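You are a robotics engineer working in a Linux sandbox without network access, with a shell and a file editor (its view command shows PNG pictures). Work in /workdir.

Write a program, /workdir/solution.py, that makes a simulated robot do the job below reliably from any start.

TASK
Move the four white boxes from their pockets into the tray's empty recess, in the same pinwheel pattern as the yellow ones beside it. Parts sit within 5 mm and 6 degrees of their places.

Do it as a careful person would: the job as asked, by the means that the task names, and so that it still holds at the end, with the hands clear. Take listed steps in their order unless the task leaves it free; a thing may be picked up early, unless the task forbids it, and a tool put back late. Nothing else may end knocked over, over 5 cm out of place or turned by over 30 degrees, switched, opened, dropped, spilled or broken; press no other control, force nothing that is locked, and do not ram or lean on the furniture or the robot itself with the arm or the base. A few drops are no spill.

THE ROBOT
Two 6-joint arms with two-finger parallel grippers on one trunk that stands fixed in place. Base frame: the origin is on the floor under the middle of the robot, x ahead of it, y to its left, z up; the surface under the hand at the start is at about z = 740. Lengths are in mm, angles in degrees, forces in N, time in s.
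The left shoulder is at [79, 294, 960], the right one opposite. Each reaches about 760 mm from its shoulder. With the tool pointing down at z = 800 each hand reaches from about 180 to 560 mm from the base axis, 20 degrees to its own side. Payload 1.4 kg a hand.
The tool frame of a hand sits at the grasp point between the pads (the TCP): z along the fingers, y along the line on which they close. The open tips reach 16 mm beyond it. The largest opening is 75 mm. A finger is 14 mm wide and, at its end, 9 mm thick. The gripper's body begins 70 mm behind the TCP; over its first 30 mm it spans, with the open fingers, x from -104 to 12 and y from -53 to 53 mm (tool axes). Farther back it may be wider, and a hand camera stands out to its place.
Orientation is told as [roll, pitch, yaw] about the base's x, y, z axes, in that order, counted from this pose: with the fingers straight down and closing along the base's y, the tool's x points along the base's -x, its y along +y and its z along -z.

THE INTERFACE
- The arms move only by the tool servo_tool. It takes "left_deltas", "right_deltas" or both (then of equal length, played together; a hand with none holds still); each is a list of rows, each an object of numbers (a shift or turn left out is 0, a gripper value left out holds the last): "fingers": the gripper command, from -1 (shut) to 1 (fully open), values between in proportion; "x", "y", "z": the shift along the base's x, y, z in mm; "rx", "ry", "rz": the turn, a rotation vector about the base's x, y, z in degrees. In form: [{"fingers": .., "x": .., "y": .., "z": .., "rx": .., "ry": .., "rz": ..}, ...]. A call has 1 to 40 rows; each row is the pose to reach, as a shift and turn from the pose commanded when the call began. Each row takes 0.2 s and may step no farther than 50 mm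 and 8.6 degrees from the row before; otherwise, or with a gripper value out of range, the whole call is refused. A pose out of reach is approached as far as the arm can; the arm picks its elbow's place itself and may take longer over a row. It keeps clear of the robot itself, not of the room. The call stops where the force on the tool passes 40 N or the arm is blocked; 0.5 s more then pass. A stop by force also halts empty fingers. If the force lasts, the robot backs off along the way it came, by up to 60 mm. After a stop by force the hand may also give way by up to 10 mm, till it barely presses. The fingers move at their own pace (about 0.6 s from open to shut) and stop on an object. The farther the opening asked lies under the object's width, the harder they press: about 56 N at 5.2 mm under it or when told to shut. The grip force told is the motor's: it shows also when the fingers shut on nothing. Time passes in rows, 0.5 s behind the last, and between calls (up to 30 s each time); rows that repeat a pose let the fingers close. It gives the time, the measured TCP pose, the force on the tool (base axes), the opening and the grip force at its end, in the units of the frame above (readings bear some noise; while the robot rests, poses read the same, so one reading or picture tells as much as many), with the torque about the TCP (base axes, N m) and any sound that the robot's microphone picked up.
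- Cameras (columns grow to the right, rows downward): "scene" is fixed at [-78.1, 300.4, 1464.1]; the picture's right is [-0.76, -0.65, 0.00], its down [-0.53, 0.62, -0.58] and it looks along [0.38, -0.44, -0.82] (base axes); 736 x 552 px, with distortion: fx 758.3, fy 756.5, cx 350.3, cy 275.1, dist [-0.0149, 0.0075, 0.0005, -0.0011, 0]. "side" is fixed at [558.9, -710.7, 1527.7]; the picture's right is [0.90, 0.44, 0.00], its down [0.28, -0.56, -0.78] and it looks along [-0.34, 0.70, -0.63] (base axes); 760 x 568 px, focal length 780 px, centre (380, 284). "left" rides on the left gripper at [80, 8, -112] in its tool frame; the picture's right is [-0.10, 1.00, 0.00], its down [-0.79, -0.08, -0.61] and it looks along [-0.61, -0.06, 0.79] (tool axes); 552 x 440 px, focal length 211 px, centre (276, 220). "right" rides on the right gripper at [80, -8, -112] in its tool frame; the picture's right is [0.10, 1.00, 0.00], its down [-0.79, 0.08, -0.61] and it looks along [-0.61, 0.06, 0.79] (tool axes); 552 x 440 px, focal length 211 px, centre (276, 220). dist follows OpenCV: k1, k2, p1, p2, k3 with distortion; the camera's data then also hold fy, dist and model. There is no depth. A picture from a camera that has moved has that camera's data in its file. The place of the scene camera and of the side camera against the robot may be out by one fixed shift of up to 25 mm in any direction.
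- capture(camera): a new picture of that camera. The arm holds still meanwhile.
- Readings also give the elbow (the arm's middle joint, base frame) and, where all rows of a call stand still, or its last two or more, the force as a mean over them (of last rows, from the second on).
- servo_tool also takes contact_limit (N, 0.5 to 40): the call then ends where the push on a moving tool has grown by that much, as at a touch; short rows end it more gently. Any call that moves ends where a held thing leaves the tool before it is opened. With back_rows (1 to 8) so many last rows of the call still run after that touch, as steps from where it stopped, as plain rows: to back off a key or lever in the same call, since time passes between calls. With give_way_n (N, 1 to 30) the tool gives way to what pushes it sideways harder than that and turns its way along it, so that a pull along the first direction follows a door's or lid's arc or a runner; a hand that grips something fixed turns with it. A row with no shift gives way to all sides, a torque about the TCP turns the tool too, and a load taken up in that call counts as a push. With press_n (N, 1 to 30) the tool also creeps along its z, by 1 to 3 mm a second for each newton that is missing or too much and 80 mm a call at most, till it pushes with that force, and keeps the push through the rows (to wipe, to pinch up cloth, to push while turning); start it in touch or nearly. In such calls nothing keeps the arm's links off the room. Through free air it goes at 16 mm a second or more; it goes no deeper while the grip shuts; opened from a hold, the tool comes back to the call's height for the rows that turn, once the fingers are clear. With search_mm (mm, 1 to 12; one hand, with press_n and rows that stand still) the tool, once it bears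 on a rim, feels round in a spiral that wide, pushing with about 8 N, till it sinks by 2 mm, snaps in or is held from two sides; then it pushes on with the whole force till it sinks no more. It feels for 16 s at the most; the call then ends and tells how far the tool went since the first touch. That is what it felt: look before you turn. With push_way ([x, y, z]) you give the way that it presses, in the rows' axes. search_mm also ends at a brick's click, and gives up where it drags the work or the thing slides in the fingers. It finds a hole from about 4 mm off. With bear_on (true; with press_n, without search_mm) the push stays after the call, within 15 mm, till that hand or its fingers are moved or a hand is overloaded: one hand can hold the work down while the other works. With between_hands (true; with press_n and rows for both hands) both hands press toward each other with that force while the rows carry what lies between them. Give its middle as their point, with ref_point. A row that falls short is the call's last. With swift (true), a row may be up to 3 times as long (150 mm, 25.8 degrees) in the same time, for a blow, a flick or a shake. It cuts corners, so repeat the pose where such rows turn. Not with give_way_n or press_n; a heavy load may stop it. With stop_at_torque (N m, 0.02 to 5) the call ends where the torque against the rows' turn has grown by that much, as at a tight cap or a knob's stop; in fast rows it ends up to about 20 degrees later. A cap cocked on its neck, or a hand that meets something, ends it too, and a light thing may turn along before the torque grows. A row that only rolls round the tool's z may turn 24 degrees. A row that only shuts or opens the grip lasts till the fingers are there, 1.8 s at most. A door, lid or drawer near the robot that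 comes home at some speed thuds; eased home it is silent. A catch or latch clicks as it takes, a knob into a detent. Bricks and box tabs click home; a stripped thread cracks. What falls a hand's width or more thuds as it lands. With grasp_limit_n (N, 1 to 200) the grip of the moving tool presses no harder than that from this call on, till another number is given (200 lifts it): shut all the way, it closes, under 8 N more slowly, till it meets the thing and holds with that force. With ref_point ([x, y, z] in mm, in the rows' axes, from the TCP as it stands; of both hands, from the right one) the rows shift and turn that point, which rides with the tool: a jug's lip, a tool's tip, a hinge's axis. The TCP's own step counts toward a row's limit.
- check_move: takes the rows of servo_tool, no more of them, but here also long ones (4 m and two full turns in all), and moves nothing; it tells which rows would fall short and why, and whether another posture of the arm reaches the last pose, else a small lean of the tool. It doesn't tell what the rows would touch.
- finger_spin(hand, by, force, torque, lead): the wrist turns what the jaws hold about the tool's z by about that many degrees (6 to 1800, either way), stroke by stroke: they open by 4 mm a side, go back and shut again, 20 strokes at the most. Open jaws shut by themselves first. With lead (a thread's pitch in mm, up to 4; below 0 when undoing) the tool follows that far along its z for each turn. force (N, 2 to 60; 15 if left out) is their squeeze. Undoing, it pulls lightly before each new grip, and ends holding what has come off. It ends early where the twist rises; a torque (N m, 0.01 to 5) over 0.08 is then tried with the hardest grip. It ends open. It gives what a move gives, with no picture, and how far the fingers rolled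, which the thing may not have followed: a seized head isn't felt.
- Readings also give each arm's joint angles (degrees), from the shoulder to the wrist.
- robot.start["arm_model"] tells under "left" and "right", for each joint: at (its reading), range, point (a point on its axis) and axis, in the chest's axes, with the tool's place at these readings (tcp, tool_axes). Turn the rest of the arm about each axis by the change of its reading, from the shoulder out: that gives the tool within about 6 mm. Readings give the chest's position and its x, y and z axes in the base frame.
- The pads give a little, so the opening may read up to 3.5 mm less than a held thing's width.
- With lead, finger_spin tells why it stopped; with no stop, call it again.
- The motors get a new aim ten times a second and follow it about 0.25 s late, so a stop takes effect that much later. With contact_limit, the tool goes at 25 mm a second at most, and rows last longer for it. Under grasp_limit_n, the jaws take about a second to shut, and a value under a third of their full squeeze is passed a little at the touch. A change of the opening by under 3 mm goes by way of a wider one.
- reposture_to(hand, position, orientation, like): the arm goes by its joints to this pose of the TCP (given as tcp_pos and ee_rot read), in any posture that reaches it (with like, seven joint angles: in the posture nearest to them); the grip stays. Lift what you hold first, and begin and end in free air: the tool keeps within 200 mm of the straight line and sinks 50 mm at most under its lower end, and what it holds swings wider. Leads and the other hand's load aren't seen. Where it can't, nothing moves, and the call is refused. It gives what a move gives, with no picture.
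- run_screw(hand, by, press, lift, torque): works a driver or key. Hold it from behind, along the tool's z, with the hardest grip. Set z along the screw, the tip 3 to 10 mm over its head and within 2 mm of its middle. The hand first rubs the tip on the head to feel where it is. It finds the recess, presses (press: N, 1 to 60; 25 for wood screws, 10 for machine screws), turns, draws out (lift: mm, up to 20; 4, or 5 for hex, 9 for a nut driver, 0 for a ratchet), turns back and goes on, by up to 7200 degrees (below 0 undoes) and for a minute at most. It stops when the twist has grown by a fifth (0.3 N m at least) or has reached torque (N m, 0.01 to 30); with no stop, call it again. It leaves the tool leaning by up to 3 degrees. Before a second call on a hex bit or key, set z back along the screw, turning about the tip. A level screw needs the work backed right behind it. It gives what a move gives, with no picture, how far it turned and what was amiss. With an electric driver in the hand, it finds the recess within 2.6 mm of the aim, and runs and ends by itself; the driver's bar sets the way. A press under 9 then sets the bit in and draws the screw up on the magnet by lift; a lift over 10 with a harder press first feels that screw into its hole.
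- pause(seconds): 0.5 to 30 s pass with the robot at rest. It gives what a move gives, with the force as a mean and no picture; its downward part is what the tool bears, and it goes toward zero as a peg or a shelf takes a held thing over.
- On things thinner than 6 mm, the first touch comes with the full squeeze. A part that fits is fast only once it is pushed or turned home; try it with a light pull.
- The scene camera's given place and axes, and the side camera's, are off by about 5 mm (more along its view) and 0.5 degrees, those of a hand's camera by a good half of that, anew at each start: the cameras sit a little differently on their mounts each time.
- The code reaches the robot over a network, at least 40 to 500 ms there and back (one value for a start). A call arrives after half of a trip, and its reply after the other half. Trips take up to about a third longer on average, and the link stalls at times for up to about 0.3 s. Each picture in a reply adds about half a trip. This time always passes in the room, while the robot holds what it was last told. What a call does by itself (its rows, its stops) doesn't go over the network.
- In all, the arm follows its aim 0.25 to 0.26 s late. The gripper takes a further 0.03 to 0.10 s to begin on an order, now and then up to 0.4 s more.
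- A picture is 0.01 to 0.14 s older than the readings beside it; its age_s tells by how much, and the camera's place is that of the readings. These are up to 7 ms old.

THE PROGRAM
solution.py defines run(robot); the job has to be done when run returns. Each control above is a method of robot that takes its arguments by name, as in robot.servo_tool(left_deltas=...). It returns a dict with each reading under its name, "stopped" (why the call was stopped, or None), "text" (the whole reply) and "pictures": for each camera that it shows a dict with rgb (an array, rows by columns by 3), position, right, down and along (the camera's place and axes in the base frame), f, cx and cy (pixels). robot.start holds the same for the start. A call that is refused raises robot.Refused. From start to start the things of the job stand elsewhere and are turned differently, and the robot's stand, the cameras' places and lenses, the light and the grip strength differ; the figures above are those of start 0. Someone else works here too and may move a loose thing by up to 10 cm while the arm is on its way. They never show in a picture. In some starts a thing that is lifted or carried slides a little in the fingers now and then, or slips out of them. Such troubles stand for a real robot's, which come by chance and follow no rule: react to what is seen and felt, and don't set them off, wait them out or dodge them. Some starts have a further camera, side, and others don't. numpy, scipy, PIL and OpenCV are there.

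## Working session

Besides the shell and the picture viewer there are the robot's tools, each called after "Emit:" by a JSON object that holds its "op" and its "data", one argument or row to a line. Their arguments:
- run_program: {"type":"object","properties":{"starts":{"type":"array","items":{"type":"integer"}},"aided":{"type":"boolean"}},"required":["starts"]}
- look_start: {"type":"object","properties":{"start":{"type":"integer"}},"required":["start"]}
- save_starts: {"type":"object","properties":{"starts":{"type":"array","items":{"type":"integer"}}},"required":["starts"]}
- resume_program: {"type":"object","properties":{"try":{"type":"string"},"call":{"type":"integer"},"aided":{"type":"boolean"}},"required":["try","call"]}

Start 0 reads:
clock: 0.0
left_tcp_pos: [336.5, 207.7, 977.6]
left_ee_rot: [0.1, -0.2, 0.0]
left_contact_force: [0.1, 0.2, -1.0]
left_ft_torque: [0.01, 0.03, -0.01]
left_opening: 74.9
left_grip_force: 0.0
left_joint angles: [16.1, 13.3, 0.0, 90.2, 76.3, 90.2, 16.1]
left_elbow: [138.6, 279.6, 1217.3]
right_tcp_pos: [270.1, -45.0, 955.7]
right_ee_rot: [0.0, -0.3, 0.3]
right_contact_force: [-0.2, 0.5, -0.1]
right_ft_torque: [0.01, 0.01, 0.0]
right_opening: 75.1
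right_grip_force: 0.0
right_joint angles: [45.2, 19.3, 0.0, 87.4, 73.1, 90.2, 45.0]
right_elbow: [136.8, -223.4, 1208.9]
chest position: [0.1, 0.1, 959.8]
chest axes: [[1.0, 0.0004, 0.0], [-0.0004, 1.0, 0.0], [0.0, 0.0, 1.0]]
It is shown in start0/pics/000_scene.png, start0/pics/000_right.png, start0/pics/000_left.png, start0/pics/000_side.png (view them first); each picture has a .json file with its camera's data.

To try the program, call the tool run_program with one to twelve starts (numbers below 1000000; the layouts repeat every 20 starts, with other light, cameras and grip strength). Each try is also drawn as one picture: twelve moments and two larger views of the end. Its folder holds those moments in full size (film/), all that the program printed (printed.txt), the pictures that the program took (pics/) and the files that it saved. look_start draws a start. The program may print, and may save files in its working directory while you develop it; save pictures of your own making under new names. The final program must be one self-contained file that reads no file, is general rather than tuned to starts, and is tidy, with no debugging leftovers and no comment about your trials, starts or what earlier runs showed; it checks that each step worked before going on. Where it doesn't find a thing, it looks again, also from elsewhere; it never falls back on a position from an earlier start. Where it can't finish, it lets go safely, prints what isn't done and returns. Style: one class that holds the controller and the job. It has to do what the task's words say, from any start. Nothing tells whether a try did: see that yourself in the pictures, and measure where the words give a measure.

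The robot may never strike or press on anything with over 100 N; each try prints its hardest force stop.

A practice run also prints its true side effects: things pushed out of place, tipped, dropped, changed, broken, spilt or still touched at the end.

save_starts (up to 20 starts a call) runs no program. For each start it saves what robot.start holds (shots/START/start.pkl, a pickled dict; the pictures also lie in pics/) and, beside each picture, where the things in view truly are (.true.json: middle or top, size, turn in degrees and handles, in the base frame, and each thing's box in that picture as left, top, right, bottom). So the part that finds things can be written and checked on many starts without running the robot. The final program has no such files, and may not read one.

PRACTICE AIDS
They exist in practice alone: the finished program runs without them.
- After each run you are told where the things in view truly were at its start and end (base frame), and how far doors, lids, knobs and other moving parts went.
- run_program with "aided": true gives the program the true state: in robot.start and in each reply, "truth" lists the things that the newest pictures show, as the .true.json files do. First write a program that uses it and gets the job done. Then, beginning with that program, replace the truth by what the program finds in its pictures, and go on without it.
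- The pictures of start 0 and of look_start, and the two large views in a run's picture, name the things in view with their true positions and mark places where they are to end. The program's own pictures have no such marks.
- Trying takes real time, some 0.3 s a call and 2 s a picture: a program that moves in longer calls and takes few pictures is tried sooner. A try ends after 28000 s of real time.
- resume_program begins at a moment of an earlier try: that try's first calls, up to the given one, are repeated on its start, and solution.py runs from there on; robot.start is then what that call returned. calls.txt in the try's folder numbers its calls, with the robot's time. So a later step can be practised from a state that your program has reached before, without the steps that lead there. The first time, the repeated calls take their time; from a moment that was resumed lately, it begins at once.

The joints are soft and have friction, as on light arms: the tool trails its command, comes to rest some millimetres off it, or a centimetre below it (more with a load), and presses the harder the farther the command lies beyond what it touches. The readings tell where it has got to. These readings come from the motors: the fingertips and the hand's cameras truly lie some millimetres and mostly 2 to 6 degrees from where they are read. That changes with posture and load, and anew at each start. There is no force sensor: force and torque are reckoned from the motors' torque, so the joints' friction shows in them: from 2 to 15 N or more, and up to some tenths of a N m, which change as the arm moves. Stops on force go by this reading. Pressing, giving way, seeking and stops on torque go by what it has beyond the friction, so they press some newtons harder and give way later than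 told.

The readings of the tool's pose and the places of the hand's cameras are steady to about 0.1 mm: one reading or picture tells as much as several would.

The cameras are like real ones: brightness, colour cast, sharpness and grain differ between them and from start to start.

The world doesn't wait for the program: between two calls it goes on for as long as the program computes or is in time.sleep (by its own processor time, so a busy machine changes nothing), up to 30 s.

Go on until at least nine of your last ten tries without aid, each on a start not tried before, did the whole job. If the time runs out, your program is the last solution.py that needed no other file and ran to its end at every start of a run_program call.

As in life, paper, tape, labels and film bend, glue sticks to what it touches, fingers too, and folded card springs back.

```bash
cd /workdir; ls -laR . | head -50; cat start0/pics/*.json; nproc; python3 -c "import cv2, scipy, numpy; print(cv2.__version__, scipy.__version__, numpy.__version__)"
```

```text
.:
total 16
drwxr-xr-x  4 agent agent 4096 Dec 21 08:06 .
drwxr-xr-x 22 root  root  4096 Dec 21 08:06 ..
drwxr-xr-x  2 agent agent 4096 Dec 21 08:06 pics
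drwxr-xr-x  3 agent agent 4096 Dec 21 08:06 start0

./pics:
total 8
drwxr-xr-x 2 agent agent 4096 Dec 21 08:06 .
drwxr-xr-x 4 agent agent 4096 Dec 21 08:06 ..

./start0:
total 12
drwxr-xr-x 3 agent agent 4096 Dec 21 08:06 .
drwxr-xr-x 4 agent agent 4096 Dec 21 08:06 ..
drwxr-xr-x 2 agent agent 4096 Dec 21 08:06 pics

./start0/pics:
total 1700
drwxr-xr-x 2 agent agent   4096 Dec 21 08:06 .
drwxr-xr-x 3 agent agent   4096 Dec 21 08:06 ..
-rw-r--r-- 1 agent agent    196 Jan  1  1970 000_left.json
-rw-r--r-- 1 agent agent 307618 Jan  1  1970 000_left.png
-rw-r--r-- 1 agent agent    197 Jan  1  1970 000_right.json
-rw-r--r-- 1 agent agent 335138 Jan  1  1970 000_right.png
-rw-r--r-- 1 agent agent    276 Jan  1  1970 000_scene.json
-rw-r--r-- 1 agent agent 507951 Jan  1  1970 000_scene.png
-rw-r--r-- 1 agent agent    196 Jan  1  1970 000_side.json
-rw-r--r-- 1 agent agent 553131 Jan  1  1970 000_side.png
{"position": [256.2, 216.3, 1089.2], "right": [0.0973, 0.9953, 0.0013], "down": [0.784, -0.0774, 0.6159], "along": [0.6131, -0.0589, -0.7878], "f": 211.2, "cx": 276.0, "cy": 220.0, "age_s": 0.098}{"position": [189.2, -52.6, 1067.4], "right": [-0.1021, 0.9948, -0.0016], "down": [0.7829, 0.0814, 0.6168], "along": [0.6137, 0.0618, -0.7872], "f": 211.2, "cx": 276.0, "cy": 220.0, "age_s": 0.118}{"position": [-78.1, 300.4, 1464.1], "right": [-0.7605, -0.6493, 0.0], "down": [-0.5297, 0.6204, -0.5784], "along": [0.3755, -0.4399, -0.8158], "f": 758.3, "cx": 350.3, "cy": 275.1, "fy": 756.5, "dist": [-0.0149, 0.0075, 0.0005, -0.0011, 0], "model": "radial", "age_s": 0.121}{"position": [558.9, -710.7, 1527.7], "right": [0.8961, 0.4438, 0.0], "down": [0.2795, -0.5643, -0.7768], "along": [-0.3448, 0.6962, -0.6297], "f": 780.3, "cx": 380.0, "cy": 284.0, "age_s": 0.103}2
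4.12.0 1.16.1 2.3.5
```

View /workdir/start0/pics/000_scene.png

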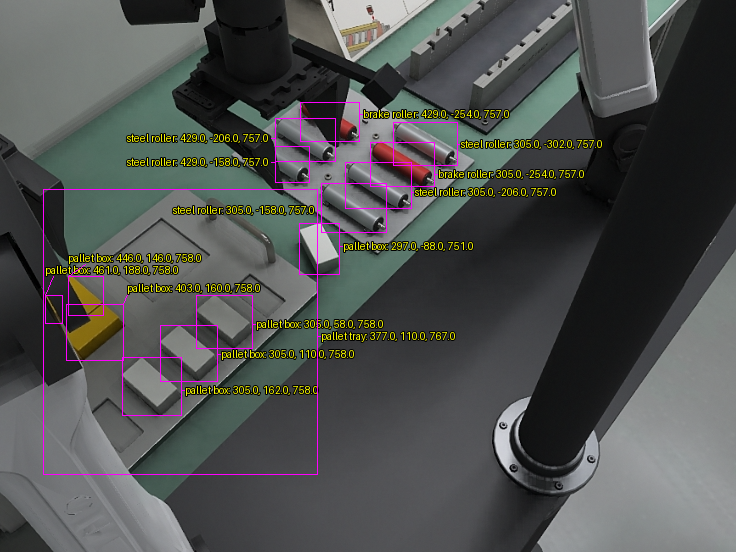

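View /workdir/start0/pics/000_right.png

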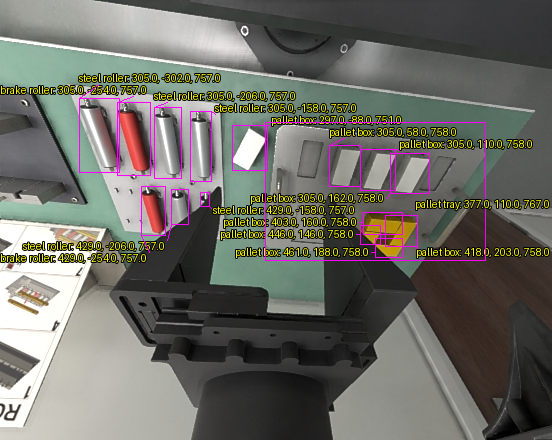

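View /workdir/start0/pics/000_left.png

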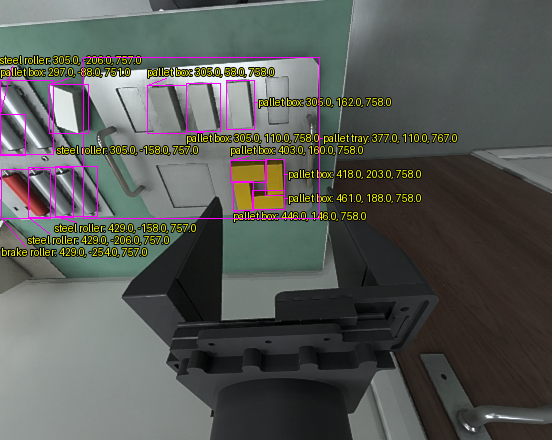

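View /workdir/start0/pics/000_side.png

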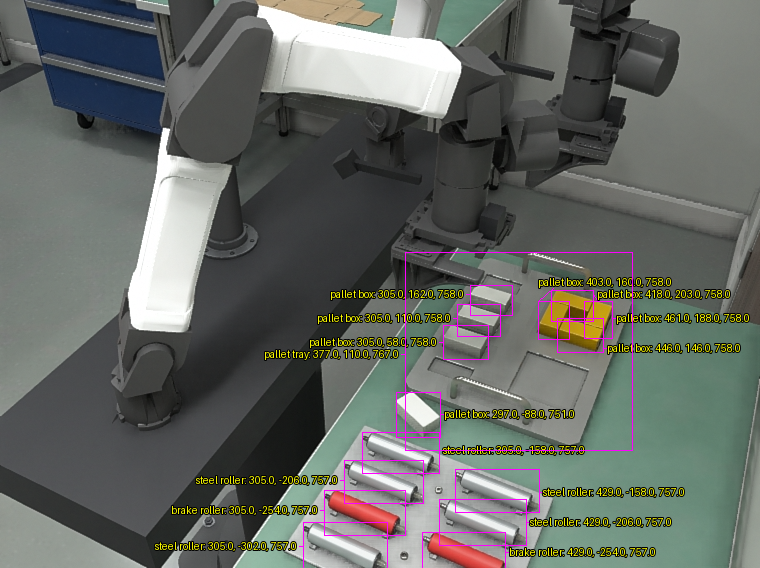

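Emit:
{"op": "save_starts", "data": {
  "starts": [0,1,2,3,4,5,6,7,8,9,10,11,12,13,14,15,16,17,18,19]
}}

```text
shots/0: start.pkl, pics/000_scene.true.json, pics/000_right.true.json, pics/000_left.true.json, pics/000_side.true.json
shots/1: start.pkl, pics/000_scene.true.json, pics/000_right.true.json, pics/000_left.true.json, pics/000_side.true.json
shots/2: start.pkl, pics/000_scene.true.json, pics/000_right.true.json, pics/000_left.true.json, pics/000_side.true.json
shots/3: start.pkl, pics/000_scene.true.json, pics/000_right.true.json, pics/000_left.true.json, pics/000_side.true.json
shots/4: start.pkl, pics/000_scene.true.json, pics/000_right.true.json, pics/000_left.true.json, pics/000_side.true.json
shots/5: start.pkl, pics/000_scene.true.json, pics/000_right.true.json, pics/000_left.true.json, pics/000_side.true.json
shots/6: start.pkl, pics/000_scene.true.json, pics/000_right.true.json, pics/000_left.true.json, pics/000_side.true.json
shots/7: start.pkl, pics/000_scene.true.json, pics/000_right.true.json, pics/000_left.true.json, pics/000_side.true.json
shots/8: start.pkl, pics/000_scene.true.json, pics/000_right.true.json, pics/000_left.true.json, pics/000_side.true.json
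shots/9: start.pkl, pics/000_scene.true.json, pics/000_right.true.json, pics/000_left.true.json, pics/000_side.true.json
shots/10: start.pkl, pics/000_scene.true.json, pics/000_right.true.json, pics/000_left.true.json, pics/000_side.true.json
shots/11: start.pkl, pics/000_scene.true.json, pics/000_right.true.json, pics/000_left.true.json, pics/000_side.true.json
shots/12: start.pkl, pics/000_scene.true.json, pics/000_right.true.json, pics/000_left.true.json, pics/000_side.true.json
shots/13: start.pkl, pics/000_scene.true.json, pics/000_right.true.json, pics/000_left.true.json, pics/000_side.true.json
shots/14: start.pkl, pics/000_scene.true.json, pics/000_right.true.json, pics/000_left.true.json, pics/000_side.true.json
shots/15: start.pkl, pics/000_scene.true.json, pics/000_right.true.json, pics/000_left.true.json, pics/000_side.true.json
shots/16: start.pkl, pics/000_scene.true.json, pics/000_right.true.json, pics/000_left.true.json, pics/000_side.true.json
shots/17: start.pkl, pics/000_scene.true.json, pics/000_right.true.json, pics/000_left.true.json, pics/000_side.true.json
shots/18: start.pkl, pics/000_scene.true.json, pics/000_right.true.json, pics/000_left.true.json, pics/000_side.true.json
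shots/19: start.pkl, pics/000_scene.true.json, pics/000_right.true.json, pics/000_left.true.json, pics/000_side.true.json
```

```bash
cd /workdir; ls shots/0 shots/0/pics; cat shots/0/pics/000_side.true.json; python3 -c "
import pickle
d=pickle.load(open('shots/0/start.pkl','rb'))
for k,v in d.items():
    if k=='pictures':
        for c,p in v.items(): print(c,{a:(b if a!='rgb' else b.shape) for a,b in p.items()})
    else: print(k,':',v)
"
```

```text
shots/0:
pics
start.pkl

shots/0/pics:
000_left.json
000_left.png
000_left.true.json
000_right.json
000_right.png
000_right.true.json
000_scene.json
000_scene.png
000_scene.true.json
000_side.json
000_side.png
000_side.true.json
{"time_s": 0.0, "things": [{"name": "pallet box", "centre": [305.0, 162.0, 758.0], "size": [28.0, 56.0, 22.0], "yaw": -90.0, "tilt": 0, "foot_top_z": [747.0, 769.0], "box": [470, 285, 512, 315]}, {"name": "pallet box", "centre": [305.0, 110.0, 758.0], "size": [28.0, 56.0, 22.0], "yaw": -90.0, "tilt": 0, "foot_top_z": [747.0, 769.0], "box": [457, 304, 500, 336]}, {"name": "pallet box", "centre": [305.0, 58.0, 758.0], "size": [28.0, 56.0, 22.0], "yaw": -90.0, "tilt": 0, "foot_top_z": [747.0, 769.0], "box": [443, 325, 488, 359]}, {"name": "pallet box", "centre": [297.0, -88.0, 751.0], "size": [28.0, 56.0, 22.0], "yaw": -116.0, "tilt": 0, "foot_top_z": [740.0, 762.0], "box": [396, 392, 440, 437]}, {"name": "steel roller", "centre": [305.0, -158.0, 757.0], "size": [22.0, 102.0, 22.0], "yaw": -90.0, "tilt": 0, "foot_top_z": [746.0, 768.0], "box": [362, 432, 439, 473]}, {"name": "pallet box", "centre": [418.0, 203.0, 758.0], "size": [28.0, 56.0, 22.0], "yaw": 90.0, "tilt": 0, "foot_top_z": [747.0, 769.0], "box": [551, 290, 593, 321]}, {"name": "pallet box", "centre": [403.0, 160.0, 758.0], "size": [28.0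, 56.0, 22.0], "yaw": -180.0, "tilt": 0, "foot_top_z": [747.0, 769.0], "box": [538, 301, 569, 339]}, {"name": "pallet box", "centre": [461.0, 188.0, 758.0], "size": [28.0, 56.0, 22.0], "yaw": 0.0, "tilt": 0, "foot_top_z": [747.0, 769.0], "box": [584, 301, 612, 338]}, {"name": "steel roller", "centre": [305.0, -206.0, 757.0], "size": [22.0, 102.0, 22.0], "yaw": -90.0, "tilt": 0, "foot_top_z": [746.0, 768.0], "box": [344, 460, 423, 503]}, {"name": "pallet box", "centre": [446.0, 146.0, 758.0], "size": [28.0, 56.0, 22.0], "yaw": -90.0, "tilt": 0, "foot_top_z": [747.0, 769.0], "box": [557, 318, 603, 352]}, {"name": "pallet tray", "centre": [377.0, 110.0, 767.0], "size": [320.0, 240.0, 54.0], "yaw": -90.0, "tilt": 0, "foot_top_z": [740.0, 794.0], "handles": [[377.0, 259.0, 788.0], [377.0, -39.0, 788.0]], "box": [405, 252, 632, 450]}, {"name": "steel roller", "centre": [429.0, -158.0, 757.0], "size": [22.0, 102.0, 22.0], "yaw": -90.0, "tilt": 0, "foot_top_z": [746.0, 768.0], "box": [455, 469, 539, 512]}, {"name": "brake roller", "centre": [305.0, -254.0, 757.0], "size": [22.0, 102.0, 22.0], "yaw": -90.0, "tilt": 0, "foot_top_z": [746.0, 768.0], "box": [324, 490, 405, 535]}, {"name": "steel roller", "centre": [429.0, -206.0, 757.0], "size": [22.0, 102.0, 22.0], "yaw": -90.0, "tilt": 0, "foot_top_z": [746.0, 768.0], "box": [439, 499, 526, 545]}, {"name": "steel roller", "centre": [305.0, -302.0, 757.0], "size": [22.0, 102.0, 22.0], "yaw": -90.0, "tilt": 0, "foot_top_z": [746.0, 768.0], "box": [303, 522, 387, 568]}, {"name": "brake roller", "centre": [429.0, -254.0, 757.0], "size": [22.0, 102.0, 22.0], "yaw": -90.0, "tilt": 0, "foot_top_z": [746.0, 768.0], "box": [422, 532, 505, 568]}]}stopped : None
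text : clock: 0.0
left_tcp_pos: [336.5, 207.7, 977.6]
left_ee_rot: [0.1, -0.2, 0.0]
left_contact_force: [0.1, 0.2, -1.0]
left_ft_torque: [0.01, 0.03, -0.01]
left_opening: 74.9
left_grip_force: 0.0
left_joint angles: [16.1, 13.3, 0.0, 90.2, 76.3, 90.2, 16.1]
left_elbow: [138.6, 279.6, 1217.3]
right_tcp_pos: [270.1, -45.0, 955.7]
right_ee_rot: [0.0, -0.3, 0.3]
right_contact_force: [-0.2, 0.5, -0.1]
right_ft_torque: [0.01, 0.01, 0.0]
right_opening: 75.1
right_grip_force: 0.0
right_joint angles: [45.2, 19.3, 0.0, 87.4, 73.1, 90.2, 45.0]
right_elbow: [136.8, -223.4, 1208.9]
chest position: [0.1, 0.1, 959.8]
chest axes: [[1.0, 0.0004, 0.0], [-0.0004, 1.0, 0.0], [0.0, 0.0, 1.0]]
clock : 0.0
left_tcp_pos : [336.5, 207.7, 977.6]
left_ee_rot : [0.1, -0.2, 0.0]
left_contact_force : [0.1, 0.2, -1.0]
left_ft_torque : [0.01, 0.03, -0.01]
left_opening : 74.9
left_grip_force : 0.0
left_joint angles : [16.1, 13.3, 0.0, 90.2, 76.3, 90.2, 16.1]
left_elbow : [138.6, 279.6, 1217.3]
right_tcp_pos : [270.1, -45.0, 955.7]
right_ee_rot : [0.0, -0.3, 0.3]
right_contact_force : [-0.2, 0.5, -0.1]
right_ft_torque : [0.01, 0.01, 0.0]
right_opening : 75.1
right_grip_force : 0.0
right_joint angles : [45.2, 19.3, 0.0, 87.4, 73.1, 90.2, 45.0]
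right_elbow : [136.8, -223.4, 1208.9]
chest position : [0.1, 0.1, 959.8]
chest axes : [[1.0, 0.0004, 0.0], [-0.0004, 1.0, 0.0], [0.0, 0.0, 1.0]]
scene {'position': array([ -78.1,  300.4, 1464.1]), 'right': array([-0.7605, -0.6493,  0.    ]), 'down': array([-0.5297,  0.6204, -0.5784]), 'along': array([ 0.3755, -0.4399, -0.8158]), 'f': 758.3, 'cx': 350.3, 'cy': 275.1, 'fy': 756.5, 'dist': array([-0.0149,  0.0075,  0.0005, -0.0011,  0.    ]), 'model': 'radial', 'age_s': 0.121, 'rgb': (552, 736, 3)}
right {'position': array([ 189.2,  -52.6, 1067.4]), 'right': array([-0.1021,  0.9948, -0.0016]), 'down': array([0.7829, 0.0814, 0.6168]), 'along': array([ 0.6137,  0.0618, -0.7872]), 'f': 211.2, 'cx': 276.0, 'cy': 220.0, 'age_s': 0.118, 'rgb': (440, 552, 3)}
left {'position': array([ 256.2,  216.3, 1089.2]), 'right': array([0.0973, 0.9953, 0.0013]), 'down': array([ 0.784 , -0.0774,  0.6159]), 'along': array([ 0.6131, -0.0589, -0.7878]), 'f': 211.2, 'cx': 276.0, 'cy': 220.0, 'age_s': 0.098, 'rgb': (440, 552, 3)}
side {'position': array([ 558.9, -710.7, 1527.7]), 'right': array([0.8961, 0.4438, 0.    ]), 'down': array([ 0.2795, -0.5643, -0.7768]), 'along': array([-0.3448,  0.6962, -0.6297]), 'f': 780.3, 'cx': 380.0, 'cy': 284.0, 'age_s': 0.103, 'rgb': (568, 760, 3)}
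arm_model : {'left': {'at': [16.15, 13.25, 0.0, 90.23, 76.34, 90.17, 16.14], 'range': [[-148.0, 173.0], [-88.0, 118.0], [0.0, 0.0], [2.0, 175.0], [-88.0, 88.0], [2.0, 178.0], [-118.0, 118.0]], 'point': [[60.0, 300.0, -40.9], [79.2, 294.4, 0.0], [79.2, 294.4, 0.0], [137.3, 277.6, 257.0], [379.6, 207.4, 258.2], [417.8, 196.4, 184.3], [380.0, 207.5, 148.9]], 'axis': [[0.0, 0.0, -1.0], [0.2781, 0.9605, 0.0], [0.0, 0.0, 0.0], [0.2781, 0.9605, 0.0], [0.2781, 0.9605, 0.0], [0.9605, -0.2781, 0.003], [-0.0037, -0.002, 1.0]], 'slides': [False, False, False, False, False, False, False], 'tcp': [336.5, 207.7, 17.7], 'tool_axes': [[-1.0, 0.0002, -0.0037], [0.0002, 1.0, 0.002], [0.0037, 0.002, -1.0]]}, 'right': {'at': [45.21, 19.33, 0.0, 87.37, 73.1, 90.17, 44.97], 'range': [[-148.0, 173.0], [-88.0, 118.0], [0.0, 0.0], [2.0, 175.0], [-88.0, 88.0], [2.0, 178.0], [-118.0, 118.0]], 'point': [[60.0, -300.0, -40.9], [74.1, -285.8, 0.0], [74.1, -285.8, 0.0], [135.6, -223.8, 249.1], [313.1, -45.0, 236.2], [341.2, -16.8, 162.4], [313.5, -44.8, 126.9]], 'axis': [[0.0, 0.0, 1.0], [-0.7096, 0.7046, 0.0], [0.0, 0.0, 0.0], [-0.7096, 0.7046, 0.0], [-0.7096, 0.7046, 0.0], [-0.7046, -0.7096, -0.0035], [0.0046, 0.0004, -1.0]], 'slides': [False, False, False, False, False, False, False], 'tcp': [270.1, -45.0, -4.3], 'tool_axes': [[-1.0, -0.0041, -0.0046], [-0.0041, 1.0, 0.0003], [0.0046, 0.0004, -1.0]]}}
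```

```bash
cd /workdir; cat > summ.py <<'E'
import json,glob,pickle
for s in range(20):
    th={}
    for f in glob.glob(f'shots/{s}/pics/*.true.json'):
        for t in json.load(open(f))['things']:
            th[(t['name'],tuple(t['centre']))]=t
    d=pickle.load(open(f'shots/{s}/start.pkl','rb'))
    print('==',s,list(d['pictures']),'L',d['left_tcp_pos'],d['left_ee_rot'],'R',d['right_tcp_pos'],d['right_ee_rot'], d['chest position'])
    for k,t in sorted(th.items()):
        if 'roller' in t['name'] and 'tray' not in t['name']: continue
        print('   ',t['name'],t['centre'],t['size'],t['yaw'],t['tilt'])
E
python3 summ.py
```

```text
== 0 ['scene', 'right', 'left', 'side'] L [336.5, 207.7, 977.6] [0.1, -0.2, 0.0] R [270.1, -45.0, 955.7] [0.0, -0.3, 0.3] [0.1, 0.1, 959.8]
    pallet box [297.0, -88.0, 751.0] [28.0, 56.0, 22.0] -116.0 0
    pallet box [305.0, 58.0, 758.0] [28.0, 56.0, 22.0] -90.0 0
    pallet box [305.0, 110.0, 758.0] [28.0, 56.0, 22.0] -90.0 0
    pallet box [305.0, 162.0, 758.0] [28.0, 56.0, 22.0] -90.0 0
    pallet box [403.0, 160.0, 758.0] [28.0, 56.0, 22.0] -180.0 0
    pallet box [418.0, 203.0, 758.0] [28.0, 56.0, 22.0] 90.0 0
    pallet box [446.0, 146.0, 758.0] [28.0, 56.0, 22.0] -90.0 0
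    pallet box [461.0, 188.0, 758.0] [28.0, 56.0, 22.0] 0.0 0
    pallet tray [377.0, 110.0, 767.0] [320.0, 240.0, 54.0] -90.0 0
== 1 ['scene', 'right', 'left', 'side'] L [312.6, 119.7, 955.9] [0.1, -0.3, 0.0] R [305.3, -136.7, 956.5] [0.5, -0.2, 0.0] [-0.2, 0.1, 960.0]
    pallet box [261.0, -181.0, 751.0] [28.0, 56.0, 22.0] 63.0 0
    pallet box [305.0, -42.0, 758.0] [28.0, 56.0, 22.0] -90.0 0
    pallet box [305.0, 10.0, 758.0] [28.0, 56.0, 22.0] -90.0 0
    pallet box [305.0, 62.0, 758.0] [28.0, 56.0, 22.0] -90.0 0
    pallet box [403.0, 60.0, 758.0] [28.0, 56.0, 22.0] -180.0 0
    pallet box [418.0, 103.0, 758.0] [28.0, 56.0, 22.0] 90.0 0
    pallet box [446.0, 45.0, 758.0] [28.0, 56.0, 22.0] -90.0 0
    pallet box [461.0, 88.0, 758.0] [28.0, 56.0, 22.0] 0.0 0
    pallet tray [377.0, 10.0, 767.0] [320.0, 240.0, 54.0] -90.0 0
== 2 ['scene', 'right', 'left', 'side'] L [287.2, 169.9, 990.9] [-0.2, 0.0, 0.0] R [259.7, -80.7, 999.6] [0.3, 0.1, 0.2] [0.1, 0.0, 960.2]
    pallet box [219.0, 36.0, 751.0] [28.0, 56.0, 22.0] 3.0 0
    pallet box [278.0, -148.0, 751.0] [28.0, 56.0, 22.0] 154.0 0
    pallet box [305.0, 60.0, 758.0] [28.0, 56.0, 22.0] -90.0 0
    pallet box [305.0, 112.0, 758.0] [28.0, 56.0, 22.0] -90.0 0
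    pallet box [403.0, 110.0, 758.0] [28.0, 56.0, 22.0] 180.0 0
    pallet box [418.0, 153.0, 758.0] [28.0, 56.0, 22.0] 90.0 0
    pallet box [446.0, 95.0, 758.0] [28.0, 56.0, 22.0] -90.0 0
    pallet box [461.0, 138.0, 758.0] [28.0, 56.0, 22.0] 0.0 0
    pallet tray [377.0, 60.0, 767.0] [320.0, 240.0, 54.0] -90.0 0
== 3 ['scene', 'right', 'left', 'side'] L [308.0, 130.2, 955.8] [0.1, -0.2, -0.2] R [308.5, -129.5, 1009.4] [-0.1, -0.3, 0.2] [0.1, 0.1, 960.0]
    pallet box [355.0, -94.0, 758.0] [28.0, 56.0, 22.0] -90.0 0
    pallet box [355.0, -42.0, 758.0] [28.0, 56.0, 22.0] -90.0 0
    pallet box [355.0, 10.0, 758.0] [28.0, 56.0, 22.0] -90.0 0
    pallet box [355.0, 62.0, 758.0] [28.0, 56.0, 22.0] -90.0 0
    pallet box [453.0, 60.0, 758.0] [28.0, 56.0, 22.0] -180.0 0
    pallet box [468.0, 103.0, 758.0] [28.0, 56.0, 22.0] 90.0 0
    pallet box [496.0, 45.0, 758.0] [28.0, 56.0, 22.0] -90.0 0
    pallet box [511.0, 88.0, 758.0] [28.0, 56.0, 22.0] 0.0 0
    pallet tray [427.0, 10.0, 767.0] [320.0, 240.0, 54.0] -90.0 0
== 4 ['scene', 'right', 'left', 'side'] L [262.3, 73.9, 998.2] [-0.5, 0.1, -0.2] R [326.4, -221.6, 956.2] [0.4, -0.2, 0.0] [0.1, -0.1, 960.0]
    pallet box [405.0, -144.0, 758.0] [28.0, 56.0, 22.0] -90.0 0
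    pallet box [405.0, -92.0, 758.0] [28.0, 56.0, 22.0] -90.0 0
    pallet box [405.0, -40.0, 758.0] [28.0, 56.0, 22.0] -90.0 0
    pallet box [405.0, 12.0, 758.0] [28.0, 56.0, 22.0] -90.0 0
    pallet box [503.0, 10.0, 758.0] [28.0, 56.0, 22.0] -180.0 0
    pallet box [518.0, 53.0, 758.0] [28.0, 56.0, 22.0] 90.0 0
    pallet box [546.0, -5.0, 758.0] [28.0, 56.0, 22.0] -90.0 0
    pallet box [561.0, 38.0, 758.0] [28.0, 56.0, 22.0] 0.0 0
    pallet tray [477.0, -40.0, 767.0] [320.0, 240.0, 54.0] -90.0 0
== 5 ['scene', 'right', 'left', 'side'] L [267.2, 54.7, 983.3] [-0.5, 0.1, -0.2] R [315.7, -238.3, 956.2] [0.4, -0.6, 0.0] [0.0, -0.0, 959.9]
    pallet box [356.0, -209.0, 751.0] [28.0, 56.0, 22.0] 48.0 0
    pallet box [405.0, -92.0, 758.0] [28.0, 56.0, 22.0] -90.0 0
    pallet box [405.0, -40.0, 758.0] [28.0, 56.0, 22.0] -90.0 0
    pallet box [405.0, 12.0, 758.0] [28.0, 56.0, 22.0] -90.0 0
    pallet box [503.0, 10.0, 758.0] [28.0, 56.0, 22.0] -180.0 0
    pallet box [518.0, 53.0, 758.0] [28.0, 56.0, 22.0] 90.0 0
    pallet box [546.0, -5.0, 758.0] [28.0, 56.0, 22.0] -90.0 0
    pallet box [561.0, 38.0, 758.0] [28.0, 56.0, 22.0] 0.0 0
    pallet tray [477.0, -40.0, 767.0] [320.0, 240.0, 54.0] -90.0 0
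== 6 ['scene', 'right', 'left', 'side'] L [318.0, 103.9, 955.7] [0.2, -0.2, 0.0] R [354.1, -234.8, 987.4] [0.3, 0.0, 0.1] [-0.1, -0.1, 960.0]
    pallet box [384.0, -121.0, 751.0] [28.0, 56.0, 22.0] 179.0 0
    pallet box [455.0, -92.0, 758.0] [28.0, 56.0, 22.0] -90.0 0
    pallet box [455.0, -40.0, 758.0] [28.0, 56.0, 22.0] -90.0 0
    pallet box [455.0, 12.0, 758.0] [28.0, 56.0, 22.0] -90.0 0
    pallet box [553.0, 10.0, 758.0] [28.0, 56.0, 22.0] -180.0 0
    pallet box [568.0, 53.0, 758.0] [28.0, 56.0, 22.0] 90.0 0
    pallet box [596.0, -5.0, 758.0] [28.0, 56.0, 22.0] -90.0 0
    pallet box [611.0, 38.0, 758.0] [28.0, 56.0, 22.0] 0.0 0
    pallet tray [527.0, -40.0, 767.0] [320.0, 240.0, 54.0] -90.0 0
== 7 ['scene', 'right', 'left', 'side'] L [269.3, 37.7, 978.8] [1.1, 0.8, -0.5] R [330.8, -213.0, 984.2] [0.1, 0.4, 0.0] [0.0, -0.1, 959.9]
    pallet box [237.0, -35.0, 751.0] [28.0, 56.0, 22.0] -4.0 0
    pallet box [257.0, -243.0, 751.0] [28.0, 56.0, 22.0] 60.0 0
    pallet box [305.0, -92.0, 758.0] [28.0, 56.0, 22.0] -90.0 0
    pallet box [305.0, 12.0, 758.0] [28.0, 56.0, 22.0] -90.0 0
    pallet box [403.0, 10.0, 758.0] [28.0, 56.0, 22.0] 180.0 0
    pallet box [418.0, 53.0, 758.0] [28.0, 56.0, 22.0] 90.0 0
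    pallet box [446.0, -5.0, 758.0] [28.0, 56.0, 22.0] -90.0 0
    pallet box [461.0, 38.0, 758.0] [28.0, 56.0, 22.0] 0.0 0
    pallet tray [377.0, -40.0, 767.0] [320.0, 240.0, 54.0] -90.0 0
== 8 ['scene', 'right', 'left', 'side'] L [270.7, 38.9, 956.3] [0.0, -0.3, -0.2] R [290.7, -163.8, 1013.6] [0.4, 0.0, 0.1] [0.1, -0.1, 959.9]
    pallet box [230.0, -17.0, 751.0] [28.0, 56.0, 22.0] -12.0 0
    pallet box [305.0, -144.0, 758.0] [28.0, 56.0, 22.0] -90.0 0
    pallet box [305.0, -92.0, 758.0] [28.0, 56.0, 22.0] -90.0 0
    pallet box [305.0, 12.0, 758.0] [28.0, 56.0, 22.0] -90.0 0
    pallet box [403.0, 10.0, 758.0] [28.0, 56.0, 22.0] 180.0 0
    pallet box [418.0, 53.0, 758.0] [28.0, 56.0, 22.0] 90.0 0
    pallet box [446.0, -5.0, 758.0] [28.0, 56.0, 22.0] -90.0 0
    pallet box [461.0, 38.0, 758.0] [28.0, 56.0, 22.0] 0.0 0
    pallet tray [377.0, -40.0, 767.0] [320.0, 240.0, 54.0] -90.0 0
== 9 ['scene', 'right', 'left', 'side'] L [273.5, 1.9, 956.8] [0.0, -0.3, -0.3] R [283.7, -270.6, 990.4] [0.1, 0.9, 0.0] [0.1, -0.2, 960.0]
    pallet box [227.0, -191.0, 751.0] [28.0, 56.0, 22.0] 147.0 0
    pallet box [227.0, -9.0, 751.0] [28.0, 56.0, 22.0] -6.0 0
    pallet box [305.0, -142.0, 758.0] [28.0, 56.0, 22.0] -90.0 0
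    pallet box [305.0, -90.0, 758.0] [28.0, 56.0, 22.0] -90.0 0
    pallet box [403.0, -40.0, 758.0] [28.0, 56.0, 22.0] -180.0 0
    pallet box [418.0, 3.0, 758.0] [28.0, 56.0, 22.0] 90.0 0
    pallet box [446.0, -55.0, 758.0] [28.0, 56.0, 22.0] -90.0 0
    pallet box [461.0, -12.0, 758.0] [28.0, 56.0, 22.0] 0.0 0
    pallet tray [377.0, -90.0, 767.0] [320.0, 240.0, 54.0] -90.0 0
== 10 ['scene', 'right', 'left', 'side'] L [272.6, 20.0, 948.0] [0.4, 0.9, -0.2] R [324.3, -224.8, 999.2] [0.3, -0.1, 0.1] [-0.2, 0.0, 960.0]
    pallet box [355.0, -194.0, 758.0] [28.0, 56.0, 22.0] -90.0 0
    pallet box [355.0, -142.0, 758.0] [28.0, 56.0, 22.0] -90.0 0
    pallet box [355.0, -90.0, 758.0] [28.0, 56.0, 22.0] -90.0 0
    pallet box [355.0, -38.0, 758.0] [28.0, 56.0, 22.0] -90.0 0
    pallet box [453.0, -40.0, 758.0] [28.0, 56.0, 22.0] -180.0 0
    pallet box [468.0, 3.0, 758.0] [28.0, 56.0, 22.0] 90.0 0
    pallet box [496.0, -55.0, 758.0] [28.0, 56.0, 22.0] -90.0 0
    pallet box [511.0, -12.0, 758.0] [28.0, 56.0, 22.0] 0.0 0
    pallet tray [427.0, -90.0, 767.0] [320.0, 240.0, 54.0] -90.0 0
== 11 ['scene', 'right', 'left', 'side'] L [308.2, 245.9, 955.5] [-0.2, 0.0, 0.0] R [269.8, -44.0, 987.0] [0.1, -0.2, 0.2] [0.1, 0.1, 960.0]
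    pallet box [277.0, 94.0, 751.0] [28.0, 56.0, 22.0] 175.0 0
    pallet box [355.0, 6.0, 758.0] [28.0, 56.0, 22.0] -90.0 0
    pallet box [355.0, 110.0, 758.0] [28.0, 56.0, 22.0] -90.0 0
    pallet box [355.0, 162.0, 758.0] [28.0, 56.0, 22.0] -90.0 0
    pallet box [453.0, 160.0, 758.0] [28.0, 56.0, 22.0] -180.0 0
    pallet box [468.0, 203.0, 758.0] [28.0, 56.0, 22.0] 90.0 0
    pallet box [496.0, 146.0, 758.0] [28.0, 56.0, 22.0] -90.0 0
    pallet box [511.0, 188.0, 758.0] [28.0, 56.0, 22.0] 0.0 0
    pallet tray [427.0, 110.0, 767.0] [320.0, 240.0, 54.0] -90.0 0
== 12 ['scene', 'right', 'left', 'side'] L [320.5, 229.7, 1014.8] [-0.3, -0.1, 0.0] R [263.6, -68.7, 999.0] [0.3, 0.0, 0.2] [0.0, 0.1, 959.7]
    pallet box [329.0, -18.0, 751.0] [28.0, 56.0, 22.0] 174.0 0
    pallet box [331.0, 65.0, 751.0] [28.0, 56.0, 22.0] 159.0 0
    pallet box [405.0, 110.0, 758.0] [28.0, 56.0, 22.0] -90.0 0
    pallet box [405.0, 162.0, 758.0] [28.0, 56.0, 22.0] -90.0 0
    pallet box [503.0, 160.0, 758.0] [28.0, 56.0, 22.0] -180.0 0
    pallet box [518.0, 203.0, 758.0] [28.0, 56.0, 22.0] 90.0 0
    pallet box [546.0, 146.0, 758.0] [28.0, 56.0, 22.0] -90.0 0
    pallet box [561.0, 189.0, 758.0] [28.0, 56.0, 22.0] 0.0 0
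    pallet tray [477.0, 110.0, 767.0] [320.0, 240.0, 54.0] -90.0 0
== 13 ['scene', 'right', 'left', 'side'] L [261.1, 77.8, 991.7] [-0.4, 0.1, -0.2] R [342.6, -195.3, 955.9] [0.3, -0.1, 0.1] [0.0, -0.1, 959.9]
    pallet box [405.0, -92.0, 758.0] [28.0, 56.0, 22.0] -90.0 0
    pallet box [405.0, -40.0, 758.0] [28.0, 56.0, 22.0] -90.0 0
    pallet box [405.0, 12.0, 758.0] [28.0, 56.0, 22.0] -90.0 0
    pallet box [436.0, -247.0, 751.0] [28.0, 56.0, 22.0] -29.0 0
    pallet box [503.0, 10.0, 758.0] [28.0, 56.0, 22.0] -180.0 0
    pallet box [518.0, 53.0, 758.0] [28.0, 56.0, 22.0] 90.0 0
    pallet box [546.0, -5.0, 758.0] [28.0, 56.0, 22.0] -90.0 0
    pallet box [561.0, 38.0, 758.0] [28.0, 56.0, 22.0] 0.0 0
    pallet tray [477.0, -40.0, 767.0] [320.0, 240.0, 54.0] -90.0 0
== 14 ['scene', 'right', 'left', 'side'] L [308.9, 128.6, 956.2] [0.1, -0.2, -0.1] R [305.0, -136.7, 956.4] [0.4, -0.2, 0.0] [-0.1, 0.0, 959.9]
    pallet box [305.0, -94.0, 758.0] [28.0, 56.0, 22.0] -90.0 0
    pallet box [305.0, -42.0, 758.0] [28.0, 56.0, 22.0] -90.0 0
    pallet box [305.0, 10.0, 758.0] [28.0, 56.0, 22.0] -90.0 0
    pallet box [305.0, 62.0, 758.0] [28.0, 56.0, 22.0] -90.0 0
    pallet box [403.0, 60.0, 758.0] [28.0, 56.0, 22.0] -180.0 0
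    pallet box [418.0, 103.0, 758.0] [28.0, 56.0, 22.0] 90.0 0
    pallet box [446.0, 45.0, 758.0] [28.0, 56.0, 22.0] -90.0 0
    pallet box [461.0, 88.0, 758.0] [28.0, 56.0, 22.0] 0.0 0
    pallet tray [377.0, 10.0, 767.0] [320.0, 240.0, 54.0] -90.0 0
== 15 ['scene', 'right', 'left', 'side'] L [354.2, 277.4, 955.6] [0.3, -0.1, 0.0] R [319.5, -84.9, 955.5] [-0.4, 0.9, 0.2] [0.1, 0.1, 960.1]
    pallet box [355.0, 6.0, 758.0] [28.0, 56.0, 22.0] -90.0 0
    pallet box [355.0, 58.0, 758.0] [28.0, 56.0, 22.0] -90.0 0
    pallet box [355.0, 110.0, 758.0] [28.0, 56.0, 22.0] -90.0 0
    pallet box [355.0, 162.0, 758.0] [28.0, 56.0, 22.0] -90.0 0
    pallet box [453.0, 160.0, 758.0] [28.0, 56.0, 22.0] -180.0 0
    pallet box [468.0, 203.0, 758.0] [28.0, 56.0, 22.0] 90.0 0
    pallet box [496.0, 145.0, 758.0] [28.0, 56.0, 22.0] -90.0 0
    pallet box [511.0, 188.0, 758.0] [28.0, 56.0, 22.0] 0.0 0
    pallet tray [427.0, 110.0, 767.0] [320.0, 240.0, 54.0] -90.0 0
== 16 ['scene', 'right', 'left', 'side'] L [285.7, 172.7, 997.3] [-0.3, -0.1, 0.0] R [315.5, -106.8, 956.1] [0.4, 0.1, 0.1] [-0.1, 0.0, 960.1]
    pallet box [273.0, -1.0, 751.0] [28.0, 56.0, 22.0] -171.0 0
    pallet box [301.0, -76.0, 751.0] [28.0, 56.0, 22.0] 52.0 0
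    pallet box [355.0, 110.0, 758.0] [28.0, 56.0, 22.0] -90.0 0
    pallet box [355.0, 162.0, 758.0] [28.0, 56.0, 22.0] -90.0 0
    pallet box [453.0, 160.0, 758.0] [28.0, 56.0, 22.0] 180.0 0
    pallet box [468.0, 203.0, 758.0] [28.0, 56.0, 22.0] 90.0 0
    pallet box [496.0, 145.0, 758.0] [28.0, 56.0, 22.0] -90.0 0
    pallet box [511.0, 188.0, 758.0] [28.0, 56.0, 22.0] 0.0 0
    pallet tray [427.0, 110.0, 767.0] [320.0, 240.0, 54.0] -90.0 0
== 17 ['scene', 'right', 'left', 'side'] L [301.6, 143.8, 1021.3] [-0.4, -0.1, 0.0] R [266.4, -62.7, 979.6] [-0.1, -0.3, 0.2] [0.0, 0.1, 960.1]
    pallet box [305.0, -44.0, 758.0] [28.0, 56.0, 22.0] -90.0 0
    pallet box [305.0, 8.0, 758.0] [28.0, 56.0, 22.0] -90.0 0
    pallet box [305.0, 60.0, 758.0] [28.0, 56.0, 22.0] -90.0 0
    pallet box [305.0, 112.0, 758.0] [28.0, 56.0, 22.0] -90.0 0
    pallet box [403.0, 110.0, 758.0] [28.0, 56.0, 22.0] -180.0 0
    pallet box [418.0, 153.0, 758.0] [28.0, 56.0, 22.0] 90.0 0
    pallet box [446.0, 96.0, 758.0] [28.0, 56.0, 22.0] -90.0 0
    pallet box [461.0, 138.0, 758.0] [28.0, 56.0, 22.0] 0.0 0
    pallet tray [377.0, 60.0, 767.0] [320.0, 240.0, 54.0] -90.0 0
== 18 ['scene', 'right', 'left', 'side'] L [263.5, 75.2, 1008.0] [0.0, -0.3, -0.1] R [313.6, -238.5, 955.8] [0.2, 0.2, 0.0] [-0.1, -0.0, 959.9]
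    pallet box [327.0, -194.0, 751.0] [28.0, 56.0, 22.0] -26.0 0
    pallet box [335.0, -114.0, 751.0] [28.0, 56.0, 22.0] -3.0 0
    pallet box [405.0, -40.0, 758.0] [28.0, 56.0, 22.0] -90.0 0
    pallet box [405.0, 12.0, 758.0] [28.0, 56.0, 22.0] -90.0 0
    pallet box [503.0, 10.0, 758.0] [28.0, 56.0, 22.0] 180.0 0
    pallet box [518.0, 53.0, 758.0] [28.0, 56.0, 22.0] 90.0 0
    pallet box [546.0, -5.0, 758.0] [28.0, 56.0, 22.0] -90.0 0
    pallet box [561.0, 38.0, 758.0] [28.0, 56.0, 22.0] 0.0 0
    pallet tray [477.0, -40.0, 767.0] [320.0, 240.0, 54.0] -90.0 0
== 19 ['scene', 'right', 'left', 'side'] L [262.5, 79.7, 989.8] [0.3, -0.2, 0.0] R [331.1, -214.5, 991.5] [0.3, -0.1, 0.0] [-0.0, 0.1, 959.9]
    pallet box [321.0, -103.0, 751.0] [28.0, 56.0, 22.0] 12.0 0
    pallet box [327.0, 12.0, 751.0] [28.0, 56.0, 22.0] -166.0 0
    pallet box [405.0, -144.0, 758.0] [28.0, 56.0, 22.0] -90.0 0
    pallet box [405.0, 12.0, 758.0] [28.0, 56.0, 22.0] -90.0 0
    pallet box [503.0, 10.0, 758.0] [28.0, 56.0, 22.0] 180.0 0
    pallet box [518.0, 53.0, 758.0] [28.0, 56.0, 22.0] 90.0 0
    pallet box [546.0, -5.0, 758.0] [28.0, 56.0, 22.0] -90.0 0
    pallet box [561.0, 38.0, 758.0] [28.0, 56.0, 22.0] 0.0 0
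    pallet tray [477.0, -40.0, 767.0] [320.0, 240.0, 54.0] -90.0 0
```

```bash
cd /workdir; python3 -c "
import cv2,numpy as np
for cam in ['scene','side','left','right']:
  for g in range(2):
    ims=[]
    for s in range(g*10,g*10+10):
        im=cv2.imread(f'shots/{s}/pics/000_{cam}.png')
        if im is None: im=np.zeros((440,552,3),np.uint8)
        im=cv2.resize(im,(480,370)); cv2.putText(im,str(s),(5,25),0,1,(0,0,255),2); ims.append(im)
    ims+= [np.zeros_like(ims[0])]*2
    cv2.imwrite(f'pics/m_{cam}{g}.png',np.vstack([np.hstack(ims[i*4:i*4+4]) for i in range(3)]))
"
```

```text
(no output)
```

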